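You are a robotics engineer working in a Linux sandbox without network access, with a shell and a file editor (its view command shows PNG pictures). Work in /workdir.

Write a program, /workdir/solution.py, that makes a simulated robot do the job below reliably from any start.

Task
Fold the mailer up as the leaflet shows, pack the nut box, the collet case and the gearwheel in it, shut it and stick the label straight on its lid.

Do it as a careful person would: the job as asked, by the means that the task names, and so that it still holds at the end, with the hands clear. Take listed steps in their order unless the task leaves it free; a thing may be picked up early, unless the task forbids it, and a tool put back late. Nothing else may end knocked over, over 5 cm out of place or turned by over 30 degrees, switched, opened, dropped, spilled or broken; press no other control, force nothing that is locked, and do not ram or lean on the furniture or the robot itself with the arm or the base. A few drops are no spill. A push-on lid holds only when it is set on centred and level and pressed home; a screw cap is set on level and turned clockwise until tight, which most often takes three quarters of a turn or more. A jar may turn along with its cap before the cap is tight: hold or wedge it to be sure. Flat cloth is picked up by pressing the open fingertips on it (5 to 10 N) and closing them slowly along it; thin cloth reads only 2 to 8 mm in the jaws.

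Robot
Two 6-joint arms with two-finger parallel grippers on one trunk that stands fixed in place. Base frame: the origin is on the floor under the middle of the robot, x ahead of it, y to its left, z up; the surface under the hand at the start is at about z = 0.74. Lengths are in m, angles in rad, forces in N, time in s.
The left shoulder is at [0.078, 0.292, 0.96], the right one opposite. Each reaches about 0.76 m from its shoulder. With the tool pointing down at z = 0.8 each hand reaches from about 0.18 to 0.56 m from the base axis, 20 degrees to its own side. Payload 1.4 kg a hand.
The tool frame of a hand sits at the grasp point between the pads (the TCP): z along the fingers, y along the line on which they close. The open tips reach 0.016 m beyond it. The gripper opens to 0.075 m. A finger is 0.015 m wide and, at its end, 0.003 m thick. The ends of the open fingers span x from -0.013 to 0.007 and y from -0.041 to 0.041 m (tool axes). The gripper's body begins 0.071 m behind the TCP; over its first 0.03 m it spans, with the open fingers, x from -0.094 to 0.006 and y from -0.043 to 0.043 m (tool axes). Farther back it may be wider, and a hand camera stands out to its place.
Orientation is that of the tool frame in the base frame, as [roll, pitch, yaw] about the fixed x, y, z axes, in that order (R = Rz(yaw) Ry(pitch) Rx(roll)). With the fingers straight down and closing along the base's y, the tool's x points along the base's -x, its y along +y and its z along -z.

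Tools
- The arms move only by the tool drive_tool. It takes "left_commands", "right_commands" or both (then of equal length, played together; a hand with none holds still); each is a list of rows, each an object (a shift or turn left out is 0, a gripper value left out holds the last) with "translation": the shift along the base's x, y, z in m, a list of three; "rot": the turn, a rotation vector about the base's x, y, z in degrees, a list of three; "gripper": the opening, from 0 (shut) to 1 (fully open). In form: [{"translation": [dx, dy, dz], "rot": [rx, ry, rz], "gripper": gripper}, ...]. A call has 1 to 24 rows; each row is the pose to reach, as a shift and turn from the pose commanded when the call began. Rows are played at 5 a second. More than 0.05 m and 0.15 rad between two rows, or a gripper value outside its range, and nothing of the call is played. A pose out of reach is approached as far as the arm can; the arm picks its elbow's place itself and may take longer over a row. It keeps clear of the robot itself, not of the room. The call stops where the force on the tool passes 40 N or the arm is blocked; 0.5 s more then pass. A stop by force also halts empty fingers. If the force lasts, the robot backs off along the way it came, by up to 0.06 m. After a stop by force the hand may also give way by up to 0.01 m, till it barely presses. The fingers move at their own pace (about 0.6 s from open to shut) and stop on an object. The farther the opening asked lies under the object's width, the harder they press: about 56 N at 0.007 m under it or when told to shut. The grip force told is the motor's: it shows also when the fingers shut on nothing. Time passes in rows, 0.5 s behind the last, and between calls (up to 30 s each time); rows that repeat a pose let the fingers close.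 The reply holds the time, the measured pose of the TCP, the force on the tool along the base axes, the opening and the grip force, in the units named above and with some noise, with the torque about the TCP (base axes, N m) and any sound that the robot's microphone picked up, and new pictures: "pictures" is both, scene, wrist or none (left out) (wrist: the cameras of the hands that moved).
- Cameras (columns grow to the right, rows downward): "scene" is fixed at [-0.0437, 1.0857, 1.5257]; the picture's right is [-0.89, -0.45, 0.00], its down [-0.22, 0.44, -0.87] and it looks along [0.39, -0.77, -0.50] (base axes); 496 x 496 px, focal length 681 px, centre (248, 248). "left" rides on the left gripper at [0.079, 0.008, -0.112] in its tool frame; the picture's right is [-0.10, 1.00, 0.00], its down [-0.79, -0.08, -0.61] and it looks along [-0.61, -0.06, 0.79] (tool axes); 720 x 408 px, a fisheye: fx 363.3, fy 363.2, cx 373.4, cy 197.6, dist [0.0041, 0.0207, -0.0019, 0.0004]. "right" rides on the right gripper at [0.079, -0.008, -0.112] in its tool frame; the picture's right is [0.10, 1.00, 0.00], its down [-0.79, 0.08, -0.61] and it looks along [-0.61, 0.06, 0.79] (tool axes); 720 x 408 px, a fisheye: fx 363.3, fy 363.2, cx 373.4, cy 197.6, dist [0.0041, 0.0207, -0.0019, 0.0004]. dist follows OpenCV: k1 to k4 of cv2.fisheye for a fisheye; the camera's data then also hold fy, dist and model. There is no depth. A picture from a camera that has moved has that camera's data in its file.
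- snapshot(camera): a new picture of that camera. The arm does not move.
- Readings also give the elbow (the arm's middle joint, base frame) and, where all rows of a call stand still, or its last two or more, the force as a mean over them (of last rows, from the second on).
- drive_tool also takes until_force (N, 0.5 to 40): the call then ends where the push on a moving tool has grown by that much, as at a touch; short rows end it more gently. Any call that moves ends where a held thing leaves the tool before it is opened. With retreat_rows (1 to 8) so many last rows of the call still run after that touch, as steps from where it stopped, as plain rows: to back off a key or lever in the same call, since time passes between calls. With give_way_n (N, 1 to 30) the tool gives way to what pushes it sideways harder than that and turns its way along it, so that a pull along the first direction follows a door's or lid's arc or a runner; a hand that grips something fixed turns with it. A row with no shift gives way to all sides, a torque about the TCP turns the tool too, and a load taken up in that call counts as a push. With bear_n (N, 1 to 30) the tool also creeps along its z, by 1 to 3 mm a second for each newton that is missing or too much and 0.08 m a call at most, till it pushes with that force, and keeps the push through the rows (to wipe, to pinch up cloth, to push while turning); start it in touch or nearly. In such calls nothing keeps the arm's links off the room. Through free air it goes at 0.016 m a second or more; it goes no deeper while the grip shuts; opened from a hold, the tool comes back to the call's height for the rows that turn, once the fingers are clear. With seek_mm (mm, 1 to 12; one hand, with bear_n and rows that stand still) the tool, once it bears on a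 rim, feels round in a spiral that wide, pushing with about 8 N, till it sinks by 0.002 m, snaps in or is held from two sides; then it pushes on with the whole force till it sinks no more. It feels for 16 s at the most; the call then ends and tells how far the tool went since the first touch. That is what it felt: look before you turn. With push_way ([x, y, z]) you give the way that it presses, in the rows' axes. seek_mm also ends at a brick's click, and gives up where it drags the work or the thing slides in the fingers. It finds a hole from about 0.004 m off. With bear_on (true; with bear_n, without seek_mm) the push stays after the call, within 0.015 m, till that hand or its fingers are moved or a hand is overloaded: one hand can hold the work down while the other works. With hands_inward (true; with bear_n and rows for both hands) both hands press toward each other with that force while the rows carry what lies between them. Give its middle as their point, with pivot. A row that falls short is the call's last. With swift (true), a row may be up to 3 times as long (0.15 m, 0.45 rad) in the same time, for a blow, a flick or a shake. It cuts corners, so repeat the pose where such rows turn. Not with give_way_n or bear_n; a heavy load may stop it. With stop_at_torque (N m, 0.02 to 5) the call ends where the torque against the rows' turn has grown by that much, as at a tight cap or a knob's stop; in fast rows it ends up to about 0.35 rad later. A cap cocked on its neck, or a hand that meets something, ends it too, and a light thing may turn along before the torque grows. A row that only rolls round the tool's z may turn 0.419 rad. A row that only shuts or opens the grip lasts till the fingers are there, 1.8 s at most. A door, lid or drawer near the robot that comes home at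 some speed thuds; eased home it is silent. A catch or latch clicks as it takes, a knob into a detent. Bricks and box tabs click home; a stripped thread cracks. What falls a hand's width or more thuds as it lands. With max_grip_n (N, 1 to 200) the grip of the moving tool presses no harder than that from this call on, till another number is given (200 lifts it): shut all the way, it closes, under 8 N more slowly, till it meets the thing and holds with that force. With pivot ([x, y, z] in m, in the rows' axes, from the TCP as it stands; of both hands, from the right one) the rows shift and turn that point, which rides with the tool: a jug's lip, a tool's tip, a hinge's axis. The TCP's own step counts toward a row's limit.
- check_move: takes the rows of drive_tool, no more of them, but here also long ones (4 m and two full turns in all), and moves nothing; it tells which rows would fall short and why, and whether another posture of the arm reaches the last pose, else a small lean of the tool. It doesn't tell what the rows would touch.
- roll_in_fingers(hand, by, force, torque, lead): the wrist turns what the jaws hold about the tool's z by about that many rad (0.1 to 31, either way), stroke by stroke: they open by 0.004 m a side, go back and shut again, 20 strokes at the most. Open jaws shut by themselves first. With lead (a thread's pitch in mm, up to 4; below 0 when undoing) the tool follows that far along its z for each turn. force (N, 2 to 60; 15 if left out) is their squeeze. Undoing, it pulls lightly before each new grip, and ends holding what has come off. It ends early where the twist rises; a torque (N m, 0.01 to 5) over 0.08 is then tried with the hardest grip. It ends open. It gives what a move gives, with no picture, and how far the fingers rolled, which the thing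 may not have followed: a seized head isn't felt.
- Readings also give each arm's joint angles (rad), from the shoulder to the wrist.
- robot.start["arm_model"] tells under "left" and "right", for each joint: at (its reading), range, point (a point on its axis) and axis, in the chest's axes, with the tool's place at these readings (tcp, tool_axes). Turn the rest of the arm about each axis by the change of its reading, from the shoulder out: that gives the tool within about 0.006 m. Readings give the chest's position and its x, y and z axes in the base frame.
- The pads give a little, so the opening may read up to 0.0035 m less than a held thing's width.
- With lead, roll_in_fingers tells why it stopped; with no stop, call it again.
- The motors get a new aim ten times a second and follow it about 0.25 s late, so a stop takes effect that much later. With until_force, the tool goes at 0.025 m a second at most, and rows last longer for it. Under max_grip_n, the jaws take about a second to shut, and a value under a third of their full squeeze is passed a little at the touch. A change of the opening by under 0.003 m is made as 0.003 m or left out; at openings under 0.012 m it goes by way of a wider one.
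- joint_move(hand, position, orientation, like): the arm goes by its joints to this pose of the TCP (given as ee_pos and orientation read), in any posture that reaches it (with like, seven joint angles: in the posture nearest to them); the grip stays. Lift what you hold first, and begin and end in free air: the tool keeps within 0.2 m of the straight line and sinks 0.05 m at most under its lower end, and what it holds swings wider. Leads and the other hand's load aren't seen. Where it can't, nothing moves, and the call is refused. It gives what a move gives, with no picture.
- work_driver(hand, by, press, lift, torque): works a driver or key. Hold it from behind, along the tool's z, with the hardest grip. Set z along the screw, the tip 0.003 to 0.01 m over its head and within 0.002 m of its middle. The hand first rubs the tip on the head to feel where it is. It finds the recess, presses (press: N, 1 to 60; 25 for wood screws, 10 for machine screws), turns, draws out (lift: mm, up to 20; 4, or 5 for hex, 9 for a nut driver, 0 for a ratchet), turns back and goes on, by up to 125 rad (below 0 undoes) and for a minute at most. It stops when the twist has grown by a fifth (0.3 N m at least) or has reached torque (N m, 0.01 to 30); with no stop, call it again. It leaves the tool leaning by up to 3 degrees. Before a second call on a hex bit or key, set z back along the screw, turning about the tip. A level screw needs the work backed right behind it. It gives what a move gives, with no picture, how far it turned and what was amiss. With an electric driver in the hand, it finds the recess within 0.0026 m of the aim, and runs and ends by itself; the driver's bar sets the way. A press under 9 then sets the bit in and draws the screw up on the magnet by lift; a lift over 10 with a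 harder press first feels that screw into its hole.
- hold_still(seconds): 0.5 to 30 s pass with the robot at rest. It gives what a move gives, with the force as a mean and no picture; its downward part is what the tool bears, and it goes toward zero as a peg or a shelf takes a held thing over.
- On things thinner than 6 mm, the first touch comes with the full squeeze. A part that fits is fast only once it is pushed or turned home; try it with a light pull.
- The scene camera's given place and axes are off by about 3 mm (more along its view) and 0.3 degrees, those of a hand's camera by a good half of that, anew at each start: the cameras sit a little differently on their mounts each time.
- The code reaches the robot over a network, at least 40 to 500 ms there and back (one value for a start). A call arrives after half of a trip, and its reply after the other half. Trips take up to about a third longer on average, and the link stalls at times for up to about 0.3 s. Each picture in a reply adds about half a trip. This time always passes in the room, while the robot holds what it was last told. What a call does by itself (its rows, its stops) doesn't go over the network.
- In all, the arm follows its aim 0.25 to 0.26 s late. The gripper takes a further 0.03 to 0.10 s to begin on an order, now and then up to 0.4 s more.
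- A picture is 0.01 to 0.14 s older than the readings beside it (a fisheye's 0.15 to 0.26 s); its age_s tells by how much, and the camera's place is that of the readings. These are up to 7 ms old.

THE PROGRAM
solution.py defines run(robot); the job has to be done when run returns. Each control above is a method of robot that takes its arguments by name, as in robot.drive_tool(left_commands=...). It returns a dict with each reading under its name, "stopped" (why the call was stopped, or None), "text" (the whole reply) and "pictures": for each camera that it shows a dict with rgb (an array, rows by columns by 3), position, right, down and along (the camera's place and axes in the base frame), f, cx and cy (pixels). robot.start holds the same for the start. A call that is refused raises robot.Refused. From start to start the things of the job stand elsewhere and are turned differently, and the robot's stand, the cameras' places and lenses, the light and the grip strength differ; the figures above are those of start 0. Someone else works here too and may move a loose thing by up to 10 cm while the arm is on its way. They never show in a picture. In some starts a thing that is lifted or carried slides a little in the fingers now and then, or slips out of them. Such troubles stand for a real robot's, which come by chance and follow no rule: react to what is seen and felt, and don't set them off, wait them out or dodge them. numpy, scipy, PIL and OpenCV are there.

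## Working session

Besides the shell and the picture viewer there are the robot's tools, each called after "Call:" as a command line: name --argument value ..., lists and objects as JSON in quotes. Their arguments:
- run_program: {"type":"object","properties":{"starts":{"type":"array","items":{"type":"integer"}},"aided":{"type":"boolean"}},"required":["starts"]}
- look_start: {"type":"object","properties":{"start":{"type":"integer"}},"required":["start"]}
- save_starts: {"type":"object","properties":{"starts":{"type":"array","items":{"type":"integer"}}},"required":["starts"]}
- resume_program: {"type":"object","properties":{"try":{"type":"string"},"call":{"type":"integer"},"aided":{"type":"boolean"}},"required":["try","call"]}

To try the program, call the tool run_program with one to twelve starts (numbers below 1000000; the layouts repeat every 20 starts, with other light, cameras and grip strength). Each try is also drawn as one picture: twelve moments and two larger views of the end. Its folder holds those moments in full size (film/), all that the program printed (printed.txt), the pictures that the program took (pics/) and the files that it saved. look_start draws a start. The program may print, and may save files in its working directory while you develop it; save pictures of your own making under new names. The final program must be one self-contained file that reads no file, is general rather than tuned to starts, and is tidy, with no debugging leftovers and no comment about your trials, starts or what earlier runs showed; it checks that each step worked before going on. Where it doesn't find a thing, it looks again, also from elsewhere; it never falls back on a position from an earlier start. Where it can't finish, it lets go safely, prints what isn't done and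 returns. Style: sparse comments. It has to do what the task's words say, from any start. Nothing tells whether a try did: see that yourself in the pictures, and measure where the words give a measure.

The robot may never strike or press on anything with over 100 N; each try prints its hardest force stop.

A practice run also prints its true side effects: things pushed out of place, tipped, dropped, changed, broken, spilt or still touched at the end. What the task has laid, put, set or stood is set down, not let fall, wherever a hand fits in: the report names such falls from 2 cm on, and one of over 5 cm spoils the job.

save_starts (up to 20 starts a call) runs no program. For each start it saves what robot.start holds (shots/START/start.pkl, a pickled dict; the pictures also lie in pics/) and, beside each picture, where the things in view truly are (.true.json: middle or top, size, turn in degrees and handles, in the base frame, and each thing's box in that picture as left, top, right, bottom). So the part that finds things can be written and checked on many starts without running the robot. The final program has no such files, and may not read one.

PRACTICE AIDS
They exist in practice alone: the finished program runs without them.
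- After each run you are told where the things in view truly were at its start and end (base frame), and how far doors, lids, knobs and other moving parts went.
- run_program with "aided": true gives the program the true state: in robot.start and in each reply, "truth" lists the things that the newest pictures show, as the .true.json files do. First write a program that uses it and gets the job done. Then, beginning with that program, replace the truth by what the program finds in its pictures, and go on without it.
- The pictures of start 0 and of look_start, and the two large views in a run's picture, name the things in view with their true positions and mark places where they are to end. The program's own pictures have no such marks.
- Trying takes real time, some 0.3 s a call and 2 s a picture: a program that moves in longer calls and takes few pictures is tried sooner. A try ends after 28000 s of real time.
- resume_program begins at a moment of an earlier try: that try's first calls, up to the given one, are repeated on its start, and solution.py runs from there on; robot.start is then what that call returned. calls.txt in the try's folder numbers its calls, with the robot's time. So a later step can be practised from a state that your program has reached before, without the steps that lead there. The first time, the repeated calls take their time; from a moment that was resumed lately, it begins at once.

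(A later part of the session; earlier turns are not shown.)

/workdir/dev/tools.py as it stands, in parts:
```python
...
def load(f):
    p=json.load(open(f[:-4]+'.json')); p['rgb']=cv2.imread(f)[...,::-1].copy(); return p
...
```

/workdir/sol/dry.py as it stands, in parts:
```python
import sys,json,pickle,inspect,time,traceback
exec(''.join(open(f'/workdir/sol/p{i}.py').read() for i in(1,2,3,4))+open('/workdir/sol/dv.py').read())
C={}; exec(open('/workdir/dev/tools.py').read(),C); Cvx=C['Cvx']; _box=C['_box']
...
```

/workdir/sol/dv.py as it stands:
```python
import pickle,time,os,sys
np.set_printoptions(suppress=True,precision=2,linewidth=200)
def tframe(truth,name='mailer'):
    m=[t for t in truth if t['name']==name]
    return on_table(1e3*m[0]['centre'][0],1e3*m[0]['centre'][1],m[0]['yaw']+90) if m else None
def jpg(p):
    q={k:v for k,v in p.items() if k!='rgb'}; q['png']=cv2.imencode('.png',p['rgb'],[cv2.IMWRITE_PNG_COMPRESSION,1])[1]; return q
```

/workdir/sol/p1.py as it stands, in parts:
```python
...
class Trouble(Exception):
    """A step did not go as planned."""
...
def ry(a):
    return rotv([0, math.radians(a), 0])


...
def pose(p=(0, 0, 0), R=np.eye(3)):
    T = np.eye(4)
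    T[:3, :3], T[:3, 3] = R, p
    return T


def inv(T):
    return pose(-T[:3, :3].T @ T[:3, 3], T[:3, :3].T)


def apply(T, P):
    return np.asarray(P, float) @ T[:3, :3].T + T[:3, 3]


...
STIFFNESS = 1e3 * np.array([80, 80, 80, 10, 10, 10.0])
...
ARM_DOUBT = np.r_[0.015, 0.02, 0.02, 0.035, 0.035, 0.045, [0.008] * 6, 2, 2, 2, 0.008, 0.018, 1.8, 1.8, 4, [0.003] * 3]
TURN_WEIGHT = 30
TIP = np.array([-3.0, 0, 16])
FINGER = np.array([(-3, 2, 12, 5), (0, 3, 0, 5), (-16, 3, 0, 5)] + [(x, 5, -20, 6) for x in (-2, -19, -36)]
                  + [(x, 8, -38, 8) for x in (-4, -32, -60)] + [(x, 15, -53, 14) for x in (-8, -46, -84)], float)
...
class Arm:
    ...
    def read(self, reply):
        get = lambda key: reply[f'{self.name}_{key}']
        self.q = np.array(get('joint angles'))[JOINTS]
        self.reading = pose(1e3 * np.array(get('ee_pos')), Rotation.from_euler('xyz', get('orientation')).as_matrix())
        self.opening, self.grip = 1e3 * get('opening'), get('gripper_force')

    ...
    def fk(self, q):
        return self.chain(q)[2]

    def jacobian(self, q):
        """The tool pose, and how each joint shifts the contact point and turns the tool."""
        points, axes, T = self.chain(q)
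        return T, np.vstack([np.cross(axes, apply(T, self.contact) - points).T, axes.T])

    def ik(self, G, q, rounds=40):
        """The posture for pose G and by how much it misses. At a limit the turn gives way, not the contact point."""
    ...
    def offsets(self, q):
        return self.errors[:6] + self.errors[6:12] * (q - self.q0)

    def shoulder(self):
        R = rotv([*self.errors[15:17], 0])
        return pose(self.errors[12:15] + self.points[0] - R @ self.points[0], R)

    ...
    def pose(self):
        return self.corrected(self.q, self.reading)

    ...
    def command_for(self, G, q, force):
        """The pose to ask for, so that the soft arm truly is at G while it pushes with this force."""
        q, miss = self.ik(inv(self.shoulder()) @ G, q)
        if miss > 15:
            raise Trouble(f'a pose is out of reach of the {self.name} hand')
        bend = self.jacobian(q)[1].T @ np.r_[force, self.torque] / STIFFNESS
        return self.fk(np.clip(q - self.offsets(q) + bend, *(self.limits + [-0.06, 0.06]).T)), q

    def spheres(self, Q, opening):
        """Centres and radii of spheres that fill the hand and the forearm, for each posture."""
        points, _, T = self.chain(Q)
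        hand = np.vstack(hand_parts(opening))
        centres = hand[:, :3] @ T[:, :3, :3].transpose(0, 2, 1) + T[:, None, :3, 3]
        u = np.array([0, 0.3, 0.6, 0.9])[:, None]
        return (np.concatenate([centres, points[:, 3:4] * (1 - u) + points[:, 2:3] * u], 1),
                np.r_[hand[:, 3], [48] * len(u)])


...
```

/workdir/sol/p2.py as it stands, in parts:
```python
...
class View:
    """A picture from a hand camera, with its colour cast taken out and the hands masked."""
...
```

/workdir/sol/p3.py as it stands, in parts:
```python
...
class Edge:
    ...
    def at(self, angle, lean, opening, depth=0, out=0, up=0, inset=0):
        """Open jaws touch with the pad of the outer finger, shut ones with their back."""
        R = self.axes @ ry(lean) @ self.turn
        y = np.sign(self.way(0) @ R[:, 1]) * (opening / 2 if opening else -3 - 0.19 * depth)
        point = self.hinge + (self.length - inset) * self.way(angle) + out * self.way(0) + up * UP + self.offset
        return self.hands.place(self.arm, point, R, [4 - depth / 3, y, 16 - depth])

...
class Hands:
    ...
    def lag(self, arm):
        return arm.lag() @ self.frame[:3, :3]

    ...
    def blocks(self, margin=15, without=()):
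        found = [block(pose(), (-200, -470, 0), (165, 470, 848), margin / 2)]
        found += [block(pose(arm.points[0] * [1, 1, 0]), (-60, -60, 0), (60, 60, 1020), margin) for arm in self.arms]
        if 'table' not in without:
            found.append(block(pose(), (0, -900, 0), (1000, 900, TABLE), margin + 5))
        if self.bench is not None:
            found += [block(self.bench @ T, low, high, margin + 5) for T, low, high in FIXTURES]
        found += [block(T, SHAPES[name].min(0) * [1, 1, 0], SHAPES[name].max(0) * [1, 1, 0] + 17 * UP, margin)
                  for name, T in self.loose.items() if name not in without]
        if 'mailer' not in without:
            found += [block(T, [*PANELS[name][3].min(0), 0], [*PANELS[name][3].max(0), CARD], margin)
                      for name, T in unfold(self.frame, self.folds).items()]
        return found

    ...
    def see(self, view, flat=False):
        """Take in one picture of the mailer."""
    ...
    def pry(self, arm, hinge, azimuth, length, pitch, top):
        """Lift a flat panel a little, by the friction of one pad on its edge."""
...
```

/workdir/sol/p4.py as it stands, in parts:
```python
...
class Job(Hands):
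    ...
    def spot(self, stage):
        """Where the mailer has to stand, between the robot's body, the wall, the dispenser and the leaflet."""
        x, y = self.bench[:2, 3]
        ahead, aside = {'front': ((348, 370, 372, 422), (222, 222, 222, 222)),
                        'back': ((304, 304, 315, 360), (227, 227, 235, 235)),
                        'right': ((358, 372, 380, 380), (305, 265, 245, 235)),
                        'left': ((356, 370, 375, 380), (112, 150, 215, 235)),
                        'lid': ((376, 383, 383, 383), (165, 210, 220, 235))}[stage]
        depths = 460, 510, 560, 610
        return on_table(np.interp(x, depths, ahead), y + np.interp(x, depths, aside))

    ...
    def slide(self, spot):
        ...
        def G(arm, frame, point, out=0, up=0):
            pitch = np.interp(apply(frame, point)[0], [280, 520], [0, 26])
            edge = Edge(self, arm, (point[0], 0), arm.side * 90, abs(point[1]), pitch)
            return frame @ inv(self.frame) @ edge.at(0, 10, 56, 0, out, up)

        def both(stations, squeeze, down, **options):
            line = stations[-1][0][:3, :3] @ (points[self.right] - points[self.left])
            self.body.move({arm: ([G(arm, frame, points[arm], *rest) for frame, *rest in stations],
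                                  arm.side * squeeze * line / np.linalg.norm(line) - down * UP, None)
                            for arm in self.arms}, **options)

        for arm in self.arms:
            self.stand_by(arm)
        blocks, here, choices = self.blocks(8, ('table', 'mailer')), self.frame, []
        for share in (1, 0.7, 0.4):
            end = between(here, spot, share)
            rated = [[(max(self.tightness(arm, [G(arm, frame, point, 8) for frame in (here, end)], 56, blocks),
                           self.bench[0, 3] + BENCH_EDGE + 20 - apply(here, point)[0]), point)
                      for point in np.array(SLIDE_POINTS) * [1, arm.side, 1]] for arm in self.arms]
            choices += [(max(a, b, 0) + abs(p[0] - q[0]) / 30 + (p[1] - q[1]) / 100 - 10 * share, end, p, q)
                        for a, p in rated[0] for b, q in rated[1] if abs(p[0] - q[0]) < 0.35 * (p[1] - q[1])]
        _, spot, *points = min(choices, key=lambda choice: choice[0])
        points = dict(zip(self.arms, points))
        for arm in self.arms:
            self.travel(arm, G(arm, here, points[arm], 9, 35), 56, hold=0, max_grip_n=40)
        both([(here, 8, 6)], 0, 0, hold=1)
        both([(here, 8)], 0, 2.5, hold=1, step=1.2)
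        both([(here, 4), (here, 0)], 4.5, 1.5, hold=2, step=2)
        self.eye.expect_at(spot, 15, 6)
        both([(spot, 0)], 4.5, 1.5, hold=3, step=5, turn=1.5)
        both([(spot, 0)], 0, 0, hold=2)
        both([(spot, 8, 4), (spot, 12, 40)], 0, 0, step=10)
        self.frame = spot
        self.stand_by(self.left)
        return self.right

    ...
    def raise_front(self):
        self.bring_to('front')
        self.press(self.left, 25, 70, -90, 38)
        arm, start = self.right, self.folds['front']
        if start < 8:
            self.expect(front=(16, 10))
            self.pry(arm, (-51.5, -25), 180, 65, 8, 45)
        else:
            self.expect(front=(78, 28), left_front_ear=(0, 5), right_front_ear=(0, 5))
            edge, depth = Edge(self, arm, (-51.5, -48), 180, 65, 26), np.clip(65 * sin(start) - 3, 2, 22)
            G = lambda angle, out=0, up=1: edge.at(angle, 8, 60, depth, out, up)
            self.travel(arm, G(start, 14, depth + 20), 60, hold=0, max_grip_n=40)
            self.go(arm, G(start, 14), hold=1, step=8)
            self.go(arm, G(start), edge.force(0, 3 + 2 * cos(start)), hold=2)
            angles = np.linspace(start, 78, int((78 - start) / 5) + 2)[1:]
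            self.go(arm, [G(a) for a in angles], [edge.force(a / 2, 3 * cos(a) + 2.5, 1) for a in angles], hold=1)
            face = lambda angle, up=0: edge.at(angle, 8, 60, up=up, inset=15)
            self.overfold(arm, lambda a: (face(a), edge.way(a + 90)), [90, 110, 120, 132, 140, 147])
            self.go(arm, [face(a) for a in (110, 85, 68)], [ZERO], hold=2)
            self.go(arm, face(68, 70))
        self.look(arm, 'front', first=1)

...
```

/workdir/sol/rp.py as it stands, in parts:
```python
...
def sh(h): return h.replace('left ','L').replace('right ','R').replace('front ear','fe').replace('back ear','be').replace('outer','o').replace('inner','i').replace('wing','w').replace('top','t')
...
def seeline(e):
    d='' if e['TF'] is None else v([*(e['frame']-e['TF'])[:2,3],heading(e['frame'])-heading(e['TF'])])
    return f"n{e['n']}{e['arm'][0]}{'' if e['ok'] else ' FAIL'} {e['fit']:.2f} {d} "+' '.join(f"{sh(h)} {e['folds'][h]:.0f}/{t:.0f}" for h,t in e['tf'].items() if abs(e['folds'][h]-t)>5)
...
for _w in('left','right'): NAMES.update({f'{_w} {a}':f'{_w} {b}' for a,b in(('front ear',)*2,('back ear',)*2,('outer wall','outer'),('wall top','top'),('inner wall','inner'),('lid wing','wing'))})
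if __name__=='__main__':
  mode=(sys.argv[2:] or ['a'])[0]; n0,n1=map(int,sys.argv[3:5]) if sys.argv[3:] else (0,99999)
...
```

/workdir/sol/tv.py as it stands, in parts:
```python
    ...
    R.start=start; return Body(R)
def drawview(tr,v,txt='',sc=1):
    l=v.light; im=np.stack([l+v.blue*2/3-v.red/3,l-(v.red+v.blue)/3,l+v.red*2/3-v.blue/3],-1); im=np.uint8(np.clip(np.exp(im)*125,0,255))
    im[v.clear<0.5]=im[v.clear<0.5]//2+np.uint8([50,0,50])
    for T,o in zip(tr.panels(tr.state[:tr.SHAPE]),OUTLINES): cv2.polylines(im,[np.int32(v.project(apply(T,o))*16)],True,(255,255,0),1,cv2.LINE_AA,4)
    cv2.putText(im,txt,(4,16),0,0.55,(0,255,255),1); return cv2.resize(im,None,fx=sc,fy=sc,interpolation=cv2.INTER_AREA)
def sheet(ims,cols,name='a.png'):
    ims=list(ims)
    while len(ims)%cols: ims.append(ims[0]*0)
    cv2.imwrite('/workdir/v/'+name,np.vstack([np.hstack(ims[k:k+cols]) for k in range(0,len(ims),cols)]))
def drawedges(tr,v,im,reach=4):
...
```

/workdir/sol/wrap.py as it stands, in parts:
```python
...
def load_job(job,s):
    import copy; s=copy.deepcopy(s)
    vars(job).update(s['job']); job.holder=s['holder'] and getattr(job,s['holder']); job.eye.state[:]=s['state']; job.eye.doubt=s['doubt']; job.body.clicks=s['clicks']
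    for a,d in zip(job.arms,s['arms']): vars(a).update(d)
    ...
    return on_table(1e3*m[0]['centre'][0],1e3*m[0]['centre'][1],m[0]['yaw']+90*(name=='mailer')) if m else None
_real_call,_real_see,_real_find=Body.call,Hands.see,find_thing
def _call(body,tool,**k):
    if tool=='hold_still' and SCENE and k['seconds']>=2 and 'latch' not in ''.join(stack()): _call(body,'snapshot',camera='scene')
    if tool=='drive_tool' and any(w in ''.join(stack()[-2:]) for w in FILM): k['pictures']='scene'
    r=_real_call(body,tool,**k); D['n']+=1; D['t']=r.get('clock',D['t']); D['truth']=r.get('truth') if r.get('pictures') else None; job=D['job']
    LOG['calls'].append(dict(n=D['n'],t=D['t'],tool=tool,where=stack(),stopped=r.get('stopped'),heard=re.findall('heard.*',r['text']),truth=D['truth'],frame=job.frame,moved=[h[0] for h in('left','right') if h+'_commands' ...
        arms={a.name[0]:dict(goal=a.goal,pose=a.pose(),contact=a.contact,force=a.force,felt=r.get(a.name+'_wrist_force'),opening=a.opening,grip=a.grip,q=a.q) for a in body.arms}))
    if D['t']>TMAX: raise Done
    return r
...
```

```bash
cd /workdir/sol; python3 rp.py 097 a; python3 rp.py 097 f; python3 rp.py 097_start9 S;  python3 rp.py 097_start9 c 26 56
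```

```text
== 097_start2 time at raising the front wall t333
0@0  | 1@22  | 2@36  | 2@87  | 2@100  | 2@113 
== 097_start9 NOT DONE raising the front wall t298
0@0  | 1@20  | 2@33  | 2@51  | 2@64  | 2@77  | 2@90  | 2@103  | 2@116 
== 097_start10 time at raising the front wall t334
0@0  | 1@20  | 2@36  !!right hand out of reach, approached as far as the arm can: row 5 (row 5: the arm would meet the robot's body; short by 0.004 m and 0.0 rad) @raise_front:1447.bring_to:1379.slide:1416.both:1397 n44 | 2@59  !!right hand out of reach, approached as far as the arm can: row 4 (row 4: the arm would meet the robot's body; short by 0.003 m and 0.0 rad) @raise_front:1447.bring_to:1379.slide:1416.both:1397 n66 | 2@81  !!right hand out of reach, approached as far as the arm can: row 5 (row 5: the arm would meet the robot's body; short by 0.004 m and 0.0 rad) @raise_front:1447.bring_to:1379.slide:1416.both:1397 n88 | 2@103  !!right hand out of reach, approached as far as the arm can: row 5 (row 5: the arm would meet the robot's body; short by 0.004 m and 0.0 rad) @raise_front:1447.bring_to:1379.slide:1416.both:1397 n110
== 097_start14 time at raising the back wall t331
== 097_start2 time at raising the front wall t333
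n1 gea (1,4); n1 nut (4,5,-0); n1 col none; n1 lab (-21,-5,87); n2 gea (-6,0); n2 nut (-2,-0,-2); n2 col (1,-2,-2); n6 gea none; n6 nut none; n6 col none; n6 lab none; n8 gea (-8,3); n8 nut none; n8 col none; n8 lab (-15,-5,-90); n11 gea (-7,1); n11 nut (-7,2,2); n11 col (-4,4,1); n11 lab (-15,-5,89); n15 gea none; n15 nut (-7,-2,0); n15 col (-6,-4,0); n17 gea none; n17 nut none; n17 col none; n20 gea none; n20 nut none; n20 col none; n25 gea (-10,-2); n25 nut (-8,-2,-0); n25 col (-7,-2,-0); n27 gea (-8,-4); n36 gea (-9,0); n36 nut none; n36 col none
== 097_start9 NOT DONE raising the front wall t298
n1 gea (-5,-4); n1 nut (-4,-0,2); n1 col (-7,-2,3); n1 lab none; n2 gea (3,-4); n2 nut (2,-4,1); n2 col (2,-5,0); n6 gea none; n6 nut none; n6 col none; n6 lab none; n8 gea (0,-4); n8 nut none; n8 col none; n8 lab (-6,-8,90); n10 gea (2,-2); n10 nut (4,-0,4); n10 col (3,0,2); n10 lab none; n14 gea (1,-5); n14 nut (2,-5,0); n14 col (2,-5,1); n16 gea none; n16 nut none; n16 col none; n18 gea none; n18 nut none; n18 col none; n22 gea (1,-3); n22 nut (2,-4,-0); n22 col (1,-4,-0); n24 gea (-0,-4); n33 gea (0,-4); n33 nut none; n33 col (2,-4,0)
== 097_start10 time at raising the front wall t334
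n1 gea (-20,5); n1 nut none; n1 col (-19,4,-1); n1 lab (-17,4,90); n2 gea (-2,-3); n2 nut none; n2 col (-4,1,-1); n6 gea none; n6 nut none; n6 col none; n6 lab (-18,-5,88); n8 gea none; n8 nut none; n8 col (-6,-4,-13); n8 lab none; n10 gea none; n10 nut none; n10 col (-8,-0,-2); n10 lab (-18,-5,88); n14 gea (-4,-6); n14 nut (-1,-2,-2); n14 col (-5,-3,1); n16 gea none; n16 nut none; n16 col none; n18 gea none; n18 nut none; n18 col none; n22 gea (-7,-4); n22 nut (-5,-1,-0); n22 col (-8,-2,-1); n24 col (-10,-1,-1); n36 gea (-7,-5); n36 nut none; n36 col (-7,-4,-0)
== 097_start14 time at raising the back wall t331
n1 gea none; n1 nut (-3,0,1); n1 col (-1,0,1); n1 lab none; n2 gea (2,-3); n2 nut (1,-2,-2); n2 col (1,-2,-2); n5 gea none; n5 nut none; n5 col none; n5 lab none; n7 gea none; n7 nut none; n7 col none; n7 lab (-13,-4,89); n9 gea (44,-100); n9 nut (-3,4,-0); n9 col (-1,5,2); n9 lab (-14,-4,89); n13 gea (2,-3); n13 nut (-2,-2,-1); n13 col (-0,-3,-1); n15 gea none; n15 nut none; n15 col none; n17 gea none; n17 nut none; n17 col none; n21 gea (1,-1); n21 nut (-2,-2,-1); n21 col (-1,-2,-1); n23 nut (-2,-3,-2); n32 gea (1,-2); n32 nut (-2,-1,-1); n32 col none
== 097_start9 NOT DONE raising the front wall t298
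15 n1r 0.89 (-1,-4,1) ; n2l 0.92 (-0,-6,-0) ; n6r 0.95 (-3,-7,-1) ; n8r 0.90 (-3,-6,-1) ; n10r 0.88 (-3,-6,-1) ; n14l 0.94 (-3,-6,-1) ; n16l 0.86 (-3,-6,-1) ; n18l 0.93 (-3,-6,-1) ; n51r 0.90 (-3,-5,-1) ; n64r 0.90 (-3,-5,-1) ; n77r 0.91 (-3,-6,-1) ; n90r 0.91 (-4,-5,-1) ; n103r 0.91 (-4,-5,-1) ; n116r 0.91 (-5,-5,-1) ; n129r 0.91 (-5,-5,-1) 
== 097_start9 NOT DONE raising the front wall t298
26 65 park:1354.pick:1328  l(-44,313,9) lag(-1,-0,-0) f(0,0,0) o37  
27 66 park:1354.pick:1331  l(-44,313,44) lag(1,-1,2) f(0,0,0) o37  
28 68 park:1358.travel:957  l(-40,350,44) lag(0,0,0) f(0,0,0) o37  
29 70 clear_bench:1302.park:1360  l(-40,350,9) lag(-0,-0,-3) f(0,0,0) o37  
30 72 clear_bench:1302.park:1361  l(-40,350,9) lag(1,-0,-1) f(0,0,0) o53  
31 73 clear_bench:1302.park:1362  l(-40,350,59) lag(1,-1,1) f(0,0,0) o53  
32 77 look_at:1009.travel:957  l(-38,351,81) lag(1,0,-0) f(0,0,0) o0  
33 77 look_at:1010.snap:967 snap M(3,6,1,0)  
34 82 press:1047.travel:957  l(25,82,53) lag(-3,-82,-6) f(0,0,0) o0  
35 85 press:1047.travel:957  l(25,82,53) lag(0,-1,-0) f(0,0,0) o0  
36 86 raise_front:1448.press:1048  l(25,70,16) lag(1,0,-2) f(0,0,0) o0  
37 88 raise_front:1448.press:1050  l(25,70,9) lag(3,-5,-0) f(0,0,-4) o0  
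38 89 raise_front:1448.press:1051  l(25,70,9) lag(6,-10,5) f(0,0,-22) o0  
39 95 pry:1091.travel:957  r(-126,-25,35) lag(-47,88,-75) f(0,0,0) o54  
40 99 pry:1091.travel:957  r(-126,-25,35) lag(-0,2,-0) f(0,0,0) o54  
41 100 raise_front:1452.pry:1092  r(-123,-25,6) lag(0,-0,-1) f(0,0,0) o54  
42 102 raise_front:1452.pry:1093  r(-123,-25,0) lag(3,2,-1) f(0,0,-4) o54  
43 104 raise_front:1452.pry:1095  r(-118,-25,1) lag(-5,-8,-1) f(7,5,-4) o54  
44 107 raise_front:1452.pry:1098  r(-93,-25,47) lag(-52,-45,-18) f(6,5,-3) o54  
45 107 pry:1099.wait:299 snap M(3,6,1,0)  
46 110 pry:1099.wait:299 hold  
47 111 raise_front:1452.pry:1100  r(-93,-25,47) lag(1,-2,-1) f(0,0,0) o54  
48 113 raise_front:1452.pry:1101  r(-127,-25,61) lag(0,1,2) f(0,0,0) o54  
49 118 look:995.travel:957  r(-20,-170,173) lag(7,-36,27) f(0,0,0) o0  
50 120 look:995.travel:957  r(-20,-170,173) lag(1,0,1) f(0,0,0) o0  
51 120 look:996.snap:967 snap M(3,6,1,0)  
52 126 pry:1091.travel:957  r(-126,-25,35) lag(-36,27,-31) f(0,0,0) o54  
53 128 pry:1091.travel:957  r(-126,-25,35) lag(-1,0,-0) f(0,0,0) o54  
54 129 raise_front:1452.pry:1092  r(-123,-25,6) lag(1,1,-0) f(0,0,0) o54  
55 131 raise_front:1452.pry:1093  r(-123,-25,0) lag(2,1,-1) f(0,0,-4) o54  
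56 134 raise_front:1452.pry:1095  r(-118,-25,1) lag(-5,-6,-1) f(7,5,-4) o55  Traceback (most recent call last):
  File "/workdir/sol/rp.py", line 29, in <module>
    print(' | '.join(f"{a['step']}@{a['n']} {ch}"+(f" !!{a['trouble']}" if a['trouble'] else '') for a,_,ch in changes(L) if n0<=a['step']<=n1))
                                                                                                               ~~~~~~~^^^
  File "/workdir/sol/rp.py", line 20, in changes
    out.append((a,n1,' '.join(f"{sh(k)}{x:.0f}"+(f"^{peak[k]:.0f}" if peak[k]>x+8 else '') for k,x in cur.items() if abs(x-old.get(k,0))>4 or peak.get(k,0)>max(x,old.get(k,0))+8)))
                     ~~~~~~~~^^^^^^^^^^^^^^^^^^^^^^^^^^^^^^^^^^^^^^^^^^^^^^^^^^^^^^^^^^^^^^^^^^^^^^^^^^^^^^^^^^^^^^^^^^^^^^^^^^^^^^^^^^^^^^^^^^^^^^^^^^^^^^^^^^^^^^^^^^^^^^^^^^^^^
  File "/workdir/sol/rp.py", line 20, in <genexpr>
    out.append((a,n1,' '.join(f"{sh(k)}{x:.0f}"+(f"^{peak[k]:.0f}" if peak[k]>x+8 else '') for k,x in cur.items() if abs(x-old.get(k,0))>4 or peak.get(k,0)>max(x,old.get(k,0))+8)))
                                                                      ~~~~^^^
KeyError: 'right front ear'
```

```bash
cd /workdir/sol; sed -i 's/(f"^{peak\[k\]:.0f}" if peak\[k\]>x+8/(f"^{peak[k]:.0f}" if peak.get(k,0)>x+8/' rp.py; python3 rp.py 097_start14 a; python3 rp.py 097_start14 c 0 200 | grep -E "pry|slide"; python3 rp.py 097_start2 c 36 200 | grep -E "pry:109[358]|slide:14[12]"; python3 rp.py 097_start9 c 55 200 | grep -E "pry:109[358]"; grep -n "class Edge" -A28 ../dev/ops.py; grep -n "pry(" ../dev/*.py | head
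```

```text
== 097_start14 time at raising the back wall t331
34 86 slide:1414.travel:957  l(68,137,35) lag(39,-29,-47) f(0,0,0) o56  
35 87 slide:1414.travel:957  l(68,137,35) lag(-0,-3,-1) f(0,0,0) o56  
36 93 slide:1414.travel:957  r(68,-137,35) lag(-3,50,-53) f(0,0,0) o55  
37 95 slide:1414.travel:957  r(68,-137,35) lag(-1,1,-3) f(0,0,0) o55  
38 96 bring_to:1379.slide:1415  l(68,136,6) lag(-2,-3,-1) f(0,0,0) o56 r(68,-136,6) lag(-1,0,-2) f(0,0,0) o55  
39 98 bring_to:1379.slide:1416  l(68,136,0) lag(2,-3,-1) f(0,0,-2) o56 r(68,-136,0) lag(1,1,-2) f(0,0,-2) o56  
40 100 bring_to:1379.slide:1417  l(68,128,0) lag(2,4,-1) f(-0,-4,-2) o57 r(68,-128,0) lag(-1,-1,-3) f(0,4,-2) o56  
41 104 bring_to:1379.slide:1419  l(29,179,0) lag(-6,11,-2) f(2,-4,-2) o57 r(115,-63,0) lag(7,11,-3) f(-2,4,-2) o56  
42 105 bring_to:1379.slide:1420  l(29,179,0) lag(-6,5,-1) f(0,0,0) o56 r(115,-63,0) lag(6,13,-3) f(0,0,0) o56  
43 107 bring_to:1379.slide:1421  l(25,190,40) lag(2,1,5) f(0,0,0) o56 r(119,-74,40) lag(3,0,3) f(0,0,0) o55  
53 136 pry:1091.travel:957  r(-126,-25,35) lag(-18,12,-25) f(0,0,0) o54  
54 138 pry:1091.travel:957  r(-126,-25,35) lag(-1,-2,-2) f(0,0,0) o54  
55 139 raise_front:1452.pry:1092  r(-122,-25,6) lag(1,-1,-0) f(0,0,0) o54  
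56 141 raise_front:1452.pry:1093  r(-122,-25,0) lag(5,3,5) f(0,0,-4) o54  
57 143 raise_front:1452.pry:1095  r(-118,-25,-5) lag(-7,-12,1) f(7,5,-4) o54  
58 147 raise_front:1452.pry:1098  r(-90,-25,41) lag(3,-17,7) f(6,5,-3) o54  
59 147 pry:1099.wait:299 snap M(8,3,2,5) front28 Lo5 Lbe5 
60 149 pry:1099.wait:299 hold  
61 150 raise_front:1452.pry:1100  r(-90,-25,41) lag(6,-4,-1) f(0,0,0) o54  
62 152 raise_front:1452.pry:1101  r(-125,-25,55) lag(3,4,3) f(0,0,0) o54  
105 260 pry:1091.travel:957  r(178,-137,35) lag(57,65,-83) f(0,0,0) o54  
106 263 pry:1091.travel:957  r(178,-137,35) lag(-0,2,-1) f(0,0,0) o54  
107 264 raise_back:1478.pry:1092  r(178,-134,6) lag(-1,-1,-3) f(0,0,0) o54  
108 266 raise_back:1478.pry:1093  r(178,-134,0) lag(2,-0,-3) f(0,0,-4) o54  
109 268 raise_back:1478.pry:1095  r(178,-129,3) lag(4,-6,-1) f(-1,7,-4) o54  
110 271 raise_back:1478.pry:1098  r(178,-109,39) lag(3,7,9) f(-1,7,-3) o55  
111 271 pry:1099.wait:299 snap M(6,2,2,0) Rw26 
112 274 pry:1099.wait:299 hold  
113 275 raise_back:1478.pry:1100  r(178,-109,39) lag(0,6,1) f(0,0,0) o54  
114 277 raise_back:1478.pry:1101  r(178,-139,57) lag(1,-1,2) f(0,0,0) o54  
39 105 slide:1414.travel:957  l(30,227,35) lag(-37,10,-46) f(0,0,0) o56  
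40 107 slide:1414.travel:957  l(30,227,35) lag(-1,-0,-1) f(0,0,0) o56  
41 113 slide:1414.travel:957  r(-68,-137,35) lag(-3,21,-20) f(0,0,0) o55  
42 114 slide:1414.travel:957  r(-68,-137,35) lag(-1,2,-2) f(0,0,0) o55  
43 115 bring_to:1379.slide:1415  l(30,226,6) lag(-0,0,-1) f(0,0,0) o56 r(-68,-136,6) lag(0,2,-1) f(0,0,0) o55  
44 117 bring_to:1379.slide:1416  l(30,226,0) lag(-1,-2,-1) f(0,0,-2) o56 r(-68,-136,0) lag(-1,2,-1) f(0,0,-2) o55  
45 119 bring_to:1379.slide:1417  l(30,218,0) lag(-1,9,-2) f(-1,-4,-2) o56 r(-68,-128,0) lag(-1,2,-1) f(1,4,-2) o56  
46 124 bring_to:1379.slide:1419  l(163,195,0) lag(12,3,-1) f(-3,-4,-2) o56 r(-51,-94,0) lag(-0,6,-1) f(3,4,-2) o56  
47 126 bring_to:1379.slide:1419  l(163,195,0) lag(7,5,-1) f(-3,-4,-2) o56 r(-51,-94,0) lag(-1,5,-1) f(3,4,-2) o56  
48 127 bring_to:1379.slide:1420  l(163,195,0) lag(3,2,-1) f(0,0,0) o56 r(-51,-94,0) lag(-0,5,-1) f(0,0,0) o56  
49 129 bring_to:1379.slide:1421  l(167,206,40) lag(3,-0,2) f(0,0,0) o56 r(-55,-105,40) lag(1,-1,1) f(0,0,0) o55  
55 151 slide:1414.travel:957  l(-68,137,35) lag(-17,-14,-24) f(0,0,0) o57  
56 153 slide:1414.travel:957  l(-68,137,35) lag(-1,0,-3) f(0,0,0) o57  
57 158 slide:1414.travel:957  r(-68,-137,35) lag(-15,35,-34) f(0,0,0) o56  
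58 160 slide:1414.travel:957  r(-68,-137,35) lag(-1,2,-1) f(0,0,0) o56  
59 161 bring_to:1379.slide:1415  l(-68,136,6) lag(-1,-0,-1) f(0,0,0) o57 r(-68,-136,6) lag(-0,1,-1) f(0,0,0) o56  
60 163 bring_to:1379.slide:1416  l(-68,136,0) lag(-0,-2,-1) f(0,0,-2) o57 r(-68,-136,0) lag(-1,2,-3) f(0,0,-2) o56  
61 165 bring_to:1379.slide:1417  l(-68,128,0) lag(-2,3,-2) f(-0,-4,-2) o57 r(-68,-128,0) lag(-2,-3,-4) f(0,4,-2) o56  
62 168 bring_to:1379.slide:1419  l(-27,154,0) lag(-2,33,-8) f(-1,-4,-2) o57 r(-66,-99,0) lag(-4,-8,-4) f(1,4,-2) o56  
63 169 bring_to:1379.slide:1420  l(-27,154,0) lag(-1,9,-4) f(0,0,0) o56 r(-66,-99,0) lag(-3,-5,-4) f(0,0,0) o56  
64 171 bring_to:1379.slide:1421  l(-25,166,40) lag(3,-1,3) f(0,0,0) o57 r(-68,-111,40) lag(1,-3,2) f(0,0,0) o56  
76 206 raise_front:1452.pry:1093  r(-122,-25,0) lag(3,0,-2) f(0,0,-4) o54  
77 208 raise_front:1452.pry:1095  r(-118,-25,2) lag(-2,-6,-1) f(7,5,-4) o55  
78 211 raise_front:1452.pry:1098  r(-95,-25,48) lag(-57,-37,-19) f(6,5,-3) o54  
91 245 raise_front:1452.pry:1093  r(-123,-25,0) lag(2,-0,-2) f(0,0,-4) o54  
92 247 raise_front:1452.pry:1095  r(-118,-25,2) lag(-3,-5,-1) f(7,5,-4) o55  
93 250 raise_front:1452.pry:1098  r(-95,-25,48) lag(-57,-36,-18) f(6,5,-3) o54  
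104 280 raise_front:1452.pry:1093  r(-122,-25,0) lag(2,-1,-2) f(0,0,-4) o54  
105 282 raise_front:1452.pry:1095  r(-118,-25,2) lag(-2,-4,-1) f(7,5,-4) o55  
106 286 raise_front:1452.pry:1098  r(-95,-25,48) lag(-57,-37,-18) f(6,5,-3) o54  
117 315 raise_front:1452.pry:1093  r(-122,-25,0) lag(2,-0,-2) f(0,0,-4) o54  
118 318 raise_front:1452.pry:1095  r(-118,-25,2) lag(-2,-5,-1) f(7,5,-4) o55  
119 321 raise_front:1452.pry:1098  r(-96,-25,48) lag(-57,-36,-18) f(6,5,-3) o54  
55 131 raise_front:1452.pry:1093  r(-123,-25,0) lag(2,1,-1) f(0,0,-4) o54  
56 134 raise_front:1452.pry:1095  r(-118,-25,1) lag(-5,-6,-1) f(7,5,-4) o55  
57 137 raise_front:1452.pry:1098  r(-92,-25,47) lag(-52,-45,-18) f(6,5,-3) o54  
68 161 raise_front:1452.pry:1093  r(-123,-25,0) lag(4,2,-1) f(0,0,-4) o54  
69 163 raise_front:1452.pry:1095  r(-118,-25,1) lag(-51,-45,-17) f(7,5,-4) o54  
70 166 raise_front:1452.pry:1098  r(-90,-25,47) lag(-50,-44,-17) f(6,5,-3) o54  
81 190 raise_front:1452.pry:1093  r(-122,-25,0) lag(3,2,-1) f(0,0,-4) o54  
82 192 raise_front:1452.pry:1095  r(-118,-25,1) lag(-58,-49,-20) f(7,5,-4) o54  
83 196 raise_front:1452.pry:1098  r(-90,-25,47) lag(-50,-44,-16) f(6,5,-3) o54  
94 220 raise_front:1452.pry:1093  r(-122,-25,0) lag(3,1,-1) f(0,0,-4) o54  
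95 222 raise_front:1452.pry:1095  r(-117,-25,1) lag(-57,-45,-20) f(7,5,-4) o54  
96 225 raise_front:1452.pry:1098  r(-90,-25,47) lag(-49,-44,-17) f(6,5,-3) o54  
107 249 raise_front:1452.pry:1093  r(-122,-25,0) lag(2,1,-1) f(0,0,-4) o54  
108 251 raise_front:1452.pry:1095  r(-118,-25,1) lag(-6,-10,-1) f(7,5,-4) o55  
109 254 raise_front:1452.pry:1098  r(-91,-25,46) lag(-53,-42,-18) f(6,5,-3) o54  
120 279 raise_front:1452.pry:1093  r(-123,-25,0) lag(3,1,-0) f(0,0,-4) o54  
121 281 raise_front:1452.pry:1095  r(-118,-25,0) lag(-6,-7,-1) f(7,5,-4) o54  
122 284 raise_front:1452.pry:1098  r(-92,-25,46) lag(-53,-42,-18) f(6,5,-3) o54  
../dev/e10.py:4:    e=Edge(j,h,(178,-72.5),-90,55.5,15); e.pry(); e.grab(max(j.folds.get('wingR',0),8))
../dev/ops2.py:19:    def pry(s,top=45,lean=12,push=7):
../dev/ops3.py:4:    Edge(j,h,(-51.5,-25),180,65,8).pry()
../dev/ops3.py:15:    e=Edge(j,h,(178,-72.5),-90,55.5,14); e.pry(35)
../dev/ops3.py:73:    if j.folds.get('inner'+n,0)<12: e.pry()
../dev/ops4.py:27:    if a<10: pry(j,h,(-33,sg*153.5),sg*90,64.6,10); a=get('inner'+n); assert a>8
../dev/ops4.py:43:def pry(j,h,hinge,az,length,pitch,top=50,lean=12,push=7):Traceback (most recent call last):
  File "/workdir/sol/rp.py", line 29, in <module>
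    print(' | '.join(f"{a['step']}@{a['n']} {ch}"+(f" !!{a['trouble']}" if a['trouble'] else '') for a,_,ch in changes(L) if n0<=a['step']<=n1))
                                                                                                               ~~~~~~~^^^
  File "/workdir/sol/rp.py", line 20, in changes
    out.append((a,n1,' '.join(f"{sh(k)}{x:.0f}"+(f"^{peak[k]:.0f}" if peak.get(k,0)>x+8 else '') for k,x in cur.items() if abs(x-old.get(k,0))>4 or peak.get(k,0)>max(x,old.get(k,0))+8)))
                     ~~~~~~~~^^^^^^^^^^^^^^^^^^^^^^^^^^^^^^^^^^^^^^^^^^^^^^^^^^^^^^^^^^^^^^^^^^^^^^^^^^^^^^^^^^^^^^^^^^^^^^^^^^^^^^^^^^^^^^^^^^^^^^^^^^^^^^^^^^^^^^^^^^^^^^^^^^^^^^^^^^^
  File "/workdir/sol/rp.py", line 20, in <genexpr>
    out.append((a,n1,' '.join(f"{sh(k)}{x:.0f}"+(f"^{peak[k]:.0f}" if peak.get(k,0)>x+8 else '') for k,x in cur.items() if abs(x-old.get(k,0))>4 or peak.get(k,0)>max(x,old.get(k,0))+8)))
                                                     ~~~~^^^
KeyError: 'right front ear'
```

```bash
cd /workdir/sol; python3 - <<'E'
s=open('p1.py').read()
a=s.index("        q, miss = self.ik(inv(self.shoulder()) @ G, q)"); b=s.index("    def spheres(self")
s=s[:a]+'''        G = inv(self.shoulder()) @ G
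        for _ in range(4):
            q, miss = self.ik(G, q)
            if miss > 15:
                raise Trouble(f'a pose is out of reach of the {self.name} hand')
            bend = self.jacobian(q)[1].T @ np.r_[force, self.torque] / STIFFNESS
            asked = np.clip(q - self.offsets(q) + bend, *(self.limits + [-0.06, 0.06]).T)
            centres, radii = self.spheres([q, asked], 50)
            beyond = centres[..., ::2] - TRUNK
            depth = (radii + 4 - np.linalg.norm(np.maximum(beyond, 0), axis=2) - np.minimum(beyond.max(2), 0)).max()
            if depth < 0.5:
                break
            point, R = apply(G, self.contact), ry(min(depth / 2, 6))  # lean away from the trunk
            G = pose(point - R @ point, R) @ G
        return self.fk(asked), q

'''+s[b:]
s=s.replace("TURN_WEIGHT = 30\n","TURN_WEIGHT = 30\nTRUNK = 168, 848  # its front face and its top\n")
open('p1.py','w').write(s)
s=open('p3.py').read()
s=s.replace("(165, 470, 848), margin / 2)","(TRUNK[0], 470, TRUNK[1]), margin / 2)")
open('p3.py','w').write(s)
s=open('p4.py').read()
s=s.replace("self.pry(arm, (-51.5, -25), 180, 65, 8, 45)","self.pry(arm, (-51.5, 42), 180, 65, 8, 45)").replace("(348, 370, 372, 422)","(346, 370, 388, 438)")
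s=s.replace('''            return frame @ inv(self.frame) @ edge.at(0, 10, 56, 0, out, up)''','''            return frame @ inv(self.frame) @ edge.at(0, 10, 56, 0, out, up + level[arm])''')
s=s.replace("        blocks, here, choices = self.blocks(8, ('table', 'mailer')), self.frame, []","        blocks, here, choices, level = self.blocks(8, ('table', 'mailer')), self.frame, [], dict.fromkeys(self.arms, 0)")
s=s.replace('''        both([(here, 8)], 0, 2.5, hold=1, step=1.2)
        both([(here, 4), (here, 0)], 4.5, 1.5, hold=2, step=2)''','''        both([(here, 8)], 0, 4, hold=1, step=1)
        level = {arm: -np.clip(arm.lag()[2], -7, 7) for arm in self.arms}
        both([(here, 4), (here, 0)], 4.5, 3, hold=2, step=2)''').replace("both([(spot, 0)], 4.5, 1.5, hold=3","both([(spot, 0)], 4.5, 2.5, hold=3")
open('p4.py','w').write(s)
s=open('rp.py').read()
s=s.replace("or peak.get(k,0)>max(x,old.get(k,0))+8)","or peak.get(k,-99)>max(x,old.get(k,0))+8)").replace("if peak.get(k,0)>x+8","if peak.get(k,-99)>x+8")
open('rp.py','w').write(s)
E
python3 rp.py 097_start14 a; python3 rp.py 097_start14 s;  export OMP_NUM_THREADS=1 OPENBLAS_NUM_THREADS=1; python3 dry.py 10 2; ./mk TMAX=640 "FILM=('slide','lift_back','push_back')"
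```

```text
== 097_start14 time at raising the back wall t331
0@0  | 1@19  | 2@32 front11^28 | 2@65 Rfe-13 front88^146 Lfe-13 | 3@81 Rw9^26 | 3@119 
== 097_start14 time at raising the back wall t331
15 n81r 0.67 (-5,-3,-2) Lfe -0/-13 Rfe -0/-13; n96r FAIL 0.60 (-13,-1,-1) ; n117r FAIL 0.54 (-6,-2,-2) 
10 c lx 0.46 calls 656 t 1827; 2 ccp lx 0.46 calls 684 t 1875; fold_ear.bring_to.hold_front r dev5 2:-9
fold_ear.bring_to.release r dev5 2:-14
fold_ear.hold_for r dev2 10:-7
fold_ear.look.travel r dev5 2:-8
fold_side.pry r label 10:6 2:6
fold_side.swing r label 10:10 2:10
fold_wing.fold_in.travel r dev3 2:-6
pack l dev2 2:-8
pack.bring_to.hold_front r dev5 2:-10
pack.hold_front.pinch r dev5 2:-9
raise_back.lift_back r dev3 2:-9
raise_back.lift_back r disp 10:8 2:8
raise_back.lift_back.pinch r disp 10:9 2:9
raise_back.pry r disp 10:8 2:8
raise_front.bring_to.slide l dev5 2:-10
raise_front.bring_to.slide r label 2:11
stick_label.press_lid l dev2 2:-6
```

```bash
cd /workdir/sol; cat > rv.py <<'E'
# rv.py RUN:N ... : replays looks and draws them
import sys,json,pickle,glob,time
exec(''.join(open(f'/workdir/sol/p{i}.py').read() for i in(1,2,3,4))); exec(open('/workdir/sol/wrap.py').read().split('_real_call,')[0])
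_t=open('/workdir/sol/tv.py').read(); exec(_t[_t.index('def drawview'):_t.index('NAMES=')]); np.set_printoptions(suppress=True,precision=1,linewidth=200)
import rp
CACHE={}
def log(run):
    if run not in CACHE: CACHE.clear(); CACHE[run]=pickle.load(open(f'/workdir/runs/{run}/log.pkl','rb'))
    return CACHE[run]
def picture(run,n,cam):
    f=f'/workdir/runs/{run}/pics/{n:03d}_{cam}'; p=json.load(open(f+'.json')); p['rgb']=cv2.imread(f+'.png')[...,::-1].copy(); return p
def restore(run,state):
    class R: start=log(run)['start']
    j=Job(R); load_job(j,state); return j
def replay(run,e):
    j=restore(run,e['before']); v=View(getattr(j,e['arm']),picture(run,e['n'],e['arm'])); ok=j.see(v,e['flat'])
    return j,v,dict(e,ok=ok,fit=j.eye.fit,frame=j.frame,folds=j.folds)
if __name__=='__main__':
    ims=[]
    for a in sys.argv[1:]:
        run,n=a.split(':'); n=int(n); run=run if 'start' in run else run.replace('_','_start'); e=[e for e in log(run)['sees'] if e['n']==n]
        if e:
            j,v,r=replay(run,e[0]); print(run,rp.seeline(r),' '.join(f'{rp.sh(h)}{x:.0f}' for h,x in e[0]['tf'].items() if abs(x)>3)); ims.append(drawedges(j.eye,v,drawview(j.eye,v,a)))
        else:
            f=sorted(glob.glob(f'/workdir/runs/{run}/pics/{n:03d}_*.png'))[0]; im=cv2.imread(f)
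            if im.shape[0]==496: im=cv2.resize(im[130:400,60:496] if len(sys.argv)<8 else im[150:360,100:470],(720,408),interpolation=cv2.INTER_CUBIC)
            cv2.putText(im,a,(4,16),0,0.55,(0,255,255),1); ims.append(im)
    if len(ims)>4: ims=[cv2.resize(i,None,fx=.7,fy=.7,interpolation=cv2.INTER_AREA) for i in ims]
    sheet(ims,2 if len(ims)<5 else 3)
E
cat ../runs/097_start14/pics/096_right.json | head -c 600; python3 rv.py 097_14:81 097_14:96 097_14:117 097_14:9
```

```text
cat: ../runs/097_start14/pics/096_right.json: No such file or directory
Traceback (most recent call last):
  File "/workdir/sol/rv.py", line 23, in <module>
    j,v,r=replay(run,e[0]); print(run,rp.seeline(r),' '.join(f'{rp.sh(h)}{x:.0f}' for h,x in e[0]['tf'].items() if abs(x)>3)); ims.append(drawedges(j.eye,v,drawview(j.eye,v,a)))
          ~~~~~~^^^^^^^^^^
  File "/workdir/sol/rv.py", line 16, in replay
    j=restore(run,e['before']); v=View(getattr(j,e['arm']),picture(run,e['n'],e['arm'])); ok=j.see(v,e['flat'])
                                                           ~~~~~~~^^^^^^^^^^^^^^^^^^^^^
  File "/workdir/sol/rv.py", line 11, in picture
    f=f'/workdir/runs/{run}/pics/{n:03d}_{cam}'; p=json.load(open(f+'.json')); p['rgb']=cv2.imread(f+'.png')[...,::-1].copy(); return p
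                                                             ~~~~^^^^^^^^^^^
FileNotFoundError: [Errno 2] No such file or directory: '/workdir/runs/097_start14/pics/081_right.json'
```

View /workdir/v/a.png

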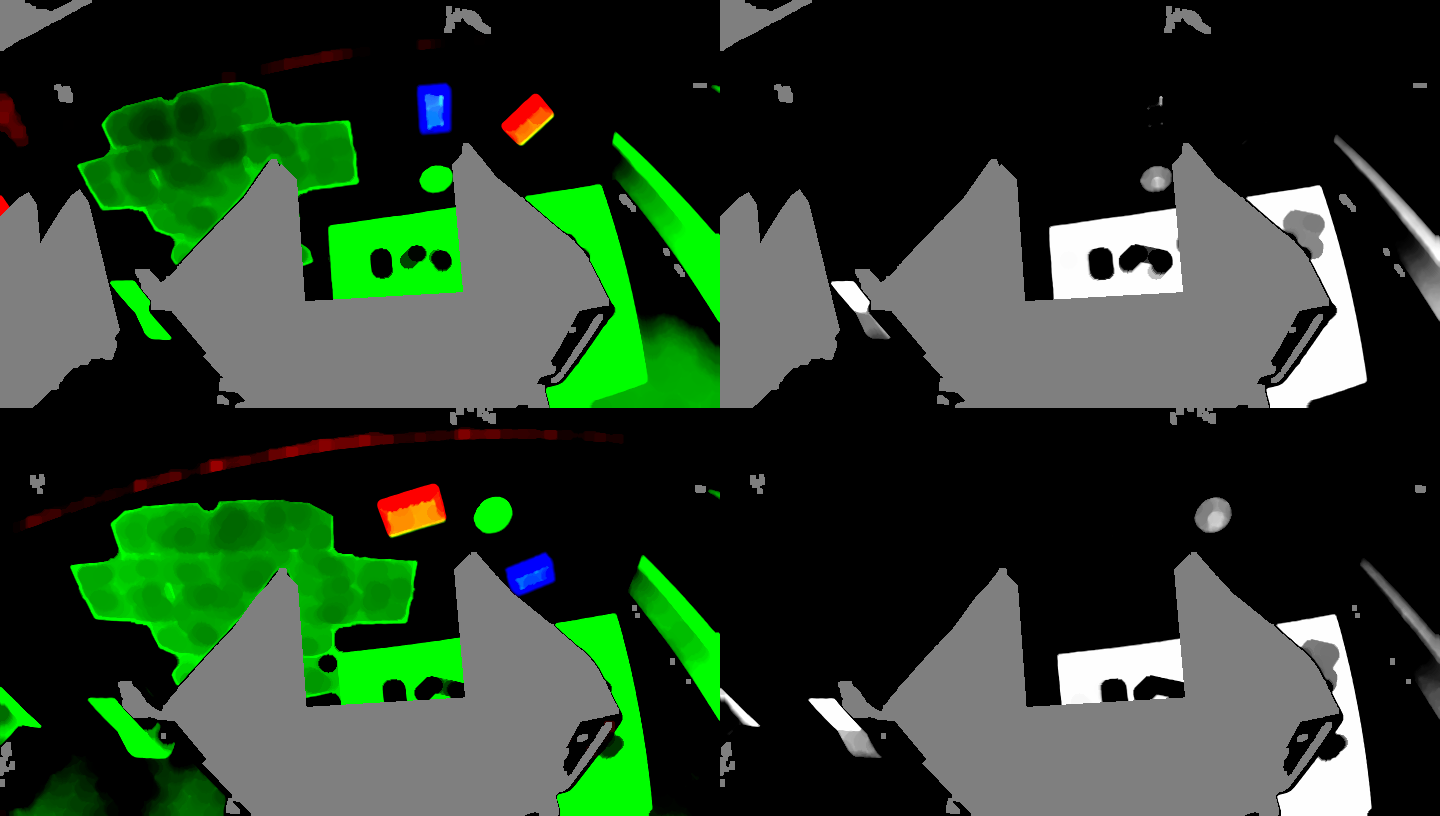

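```bash
cd /workdir/sol; ls ../runs/097_start14/pics | tr '\n' ' '; python3 -c "
import pickle;L=pickle.load(open('/workdir/runs/097_start14/log.pkl','rb'));print([(c['n'],c['tool'][:4]) for c in L['calls'] if c['truth'] is not None])"; sed -n '1,9p;80,82p' ../runs/097_start14/calls.txt | tr '\n' ';'; cat $(ls ../runs/097_start14/pics/*right.json | tail -1) | tr -d ' \n' | head -c 700
```

```text
000_left.json 000_left.png 000_right.json 000_right.png 000_scene.json 000_scene.png 001_right.json 001_right.png 002_left.json 002_left.png 006_right.json 006_right.png 008_right.json 008_right.png 011_right.json 011_right.png 018_left.json 018_left.png 020_left.json 020_left.png 023_left.json 023_left.png 029_left.json 029_left.png 031_left.json 031_left.png 043_left.json 043_left.png 064_right.json 064_right.png 080_scene.json 080_scene.png 087_right.json 087_right.png 100_scene.json 100_scene.png 106_right.json 106_right.png 124_right.json 124_right.png 126_right.json 126_right.png 142_scene.json 142_scene.png 149_right.json 149_right.png 151_right.json 151_right.png [(1, 'snap'), (2, 'snap'), (5, 'snap'), (7, 'snap'), (9, 'snap'), (13, 'snap'), (15, 'snap'), (17, 'snap'), (21, 'snap'), (23, 'snap'), (32, 'snap'), (47, 'snap'), (59, 'snap'), (65, 'snap'), (76, 'snap'), (81, 'snap'), (96, 'snap'), (98, 'snap'), (111, 'snap'), (117, 'snap'), (119, 'snap')]
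1 0.1 s snapshot;2 0.4 s snapshot;3 2.5 s drive_tool;4 7.1 s drive_tool;5 7.2 s snapshot;6 12.1 s drive_tool;7 12.2 s snapshot;8 17.1 s drive_tool;9 17.2 s snapshot;80 194.3 s drive_tool;81 194.3 s snapshot;82 195.8 s drive_tool;{"position":[0.2941,-0.3231,1.0061],"right":[-0.9387,0.3406,-0.0536],"down":[0.1348,0.5055,0.8522],"along":[0.3173,0.7927,-0.5204],"f":363.3,"cx":373.4,"cy":197.6,"fy":363.2,"dist":[0.0041,0.0207,-0.0019,0.0004],"model":"fisheye","age_s":0.199}
```

```bash
cd /workdir/sol; python3 - <<'E'
s=open('rv.py').read()
s=s.replace("def picture(run,n,cam):\n","def num(run,n):\n    a=sorted({int(f.split('/')[-1].split('_')[0]) for f in glob.glob(f'/workdir/runs/{run}/pics/*.png')}); b=[c['n'] for c in log(run)['calls'] if c.get('pic',c['truth'] is not None)]\n    return a[1:][b.index(n)] if len(a)-1>=len(b) else a[b.index(n)]\ndef picture(run,n,cam):\n    n=num(run,n)\n")
s=s.replace("pics/{n:03d}_*.png","pics/{num(run,n):03d}_*.png")
open('rv.py','w').write(s)
s=open('wrap.py').read()
s=s.replace("truth=D['truth'],frame=job.frame,moved","truth=D['truth'],pic=bool(r.get('pictures')),frame=job.frame,moved")
open('wrap.py','w').write(s)
E
python3 rv.py 097_14:81 097_14:96 097_14:117 097_14:9
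```

```text
097_start14 n81r 0.67 (-5,-3,-2) Lfe -0/-13 Rfe -0/-13 Lfe-13 front88 Rfe-13
097_start14 n96r FAIL 0.60 (-13,-1,-1)  Rfe-13 front87 Lfe-13
097_start14 n117r FAIL 0.54 (-6,-2,-2)  Rw9 Rfe-13
097_start14 n9r 0.88 (-8,-1,-1)  
```

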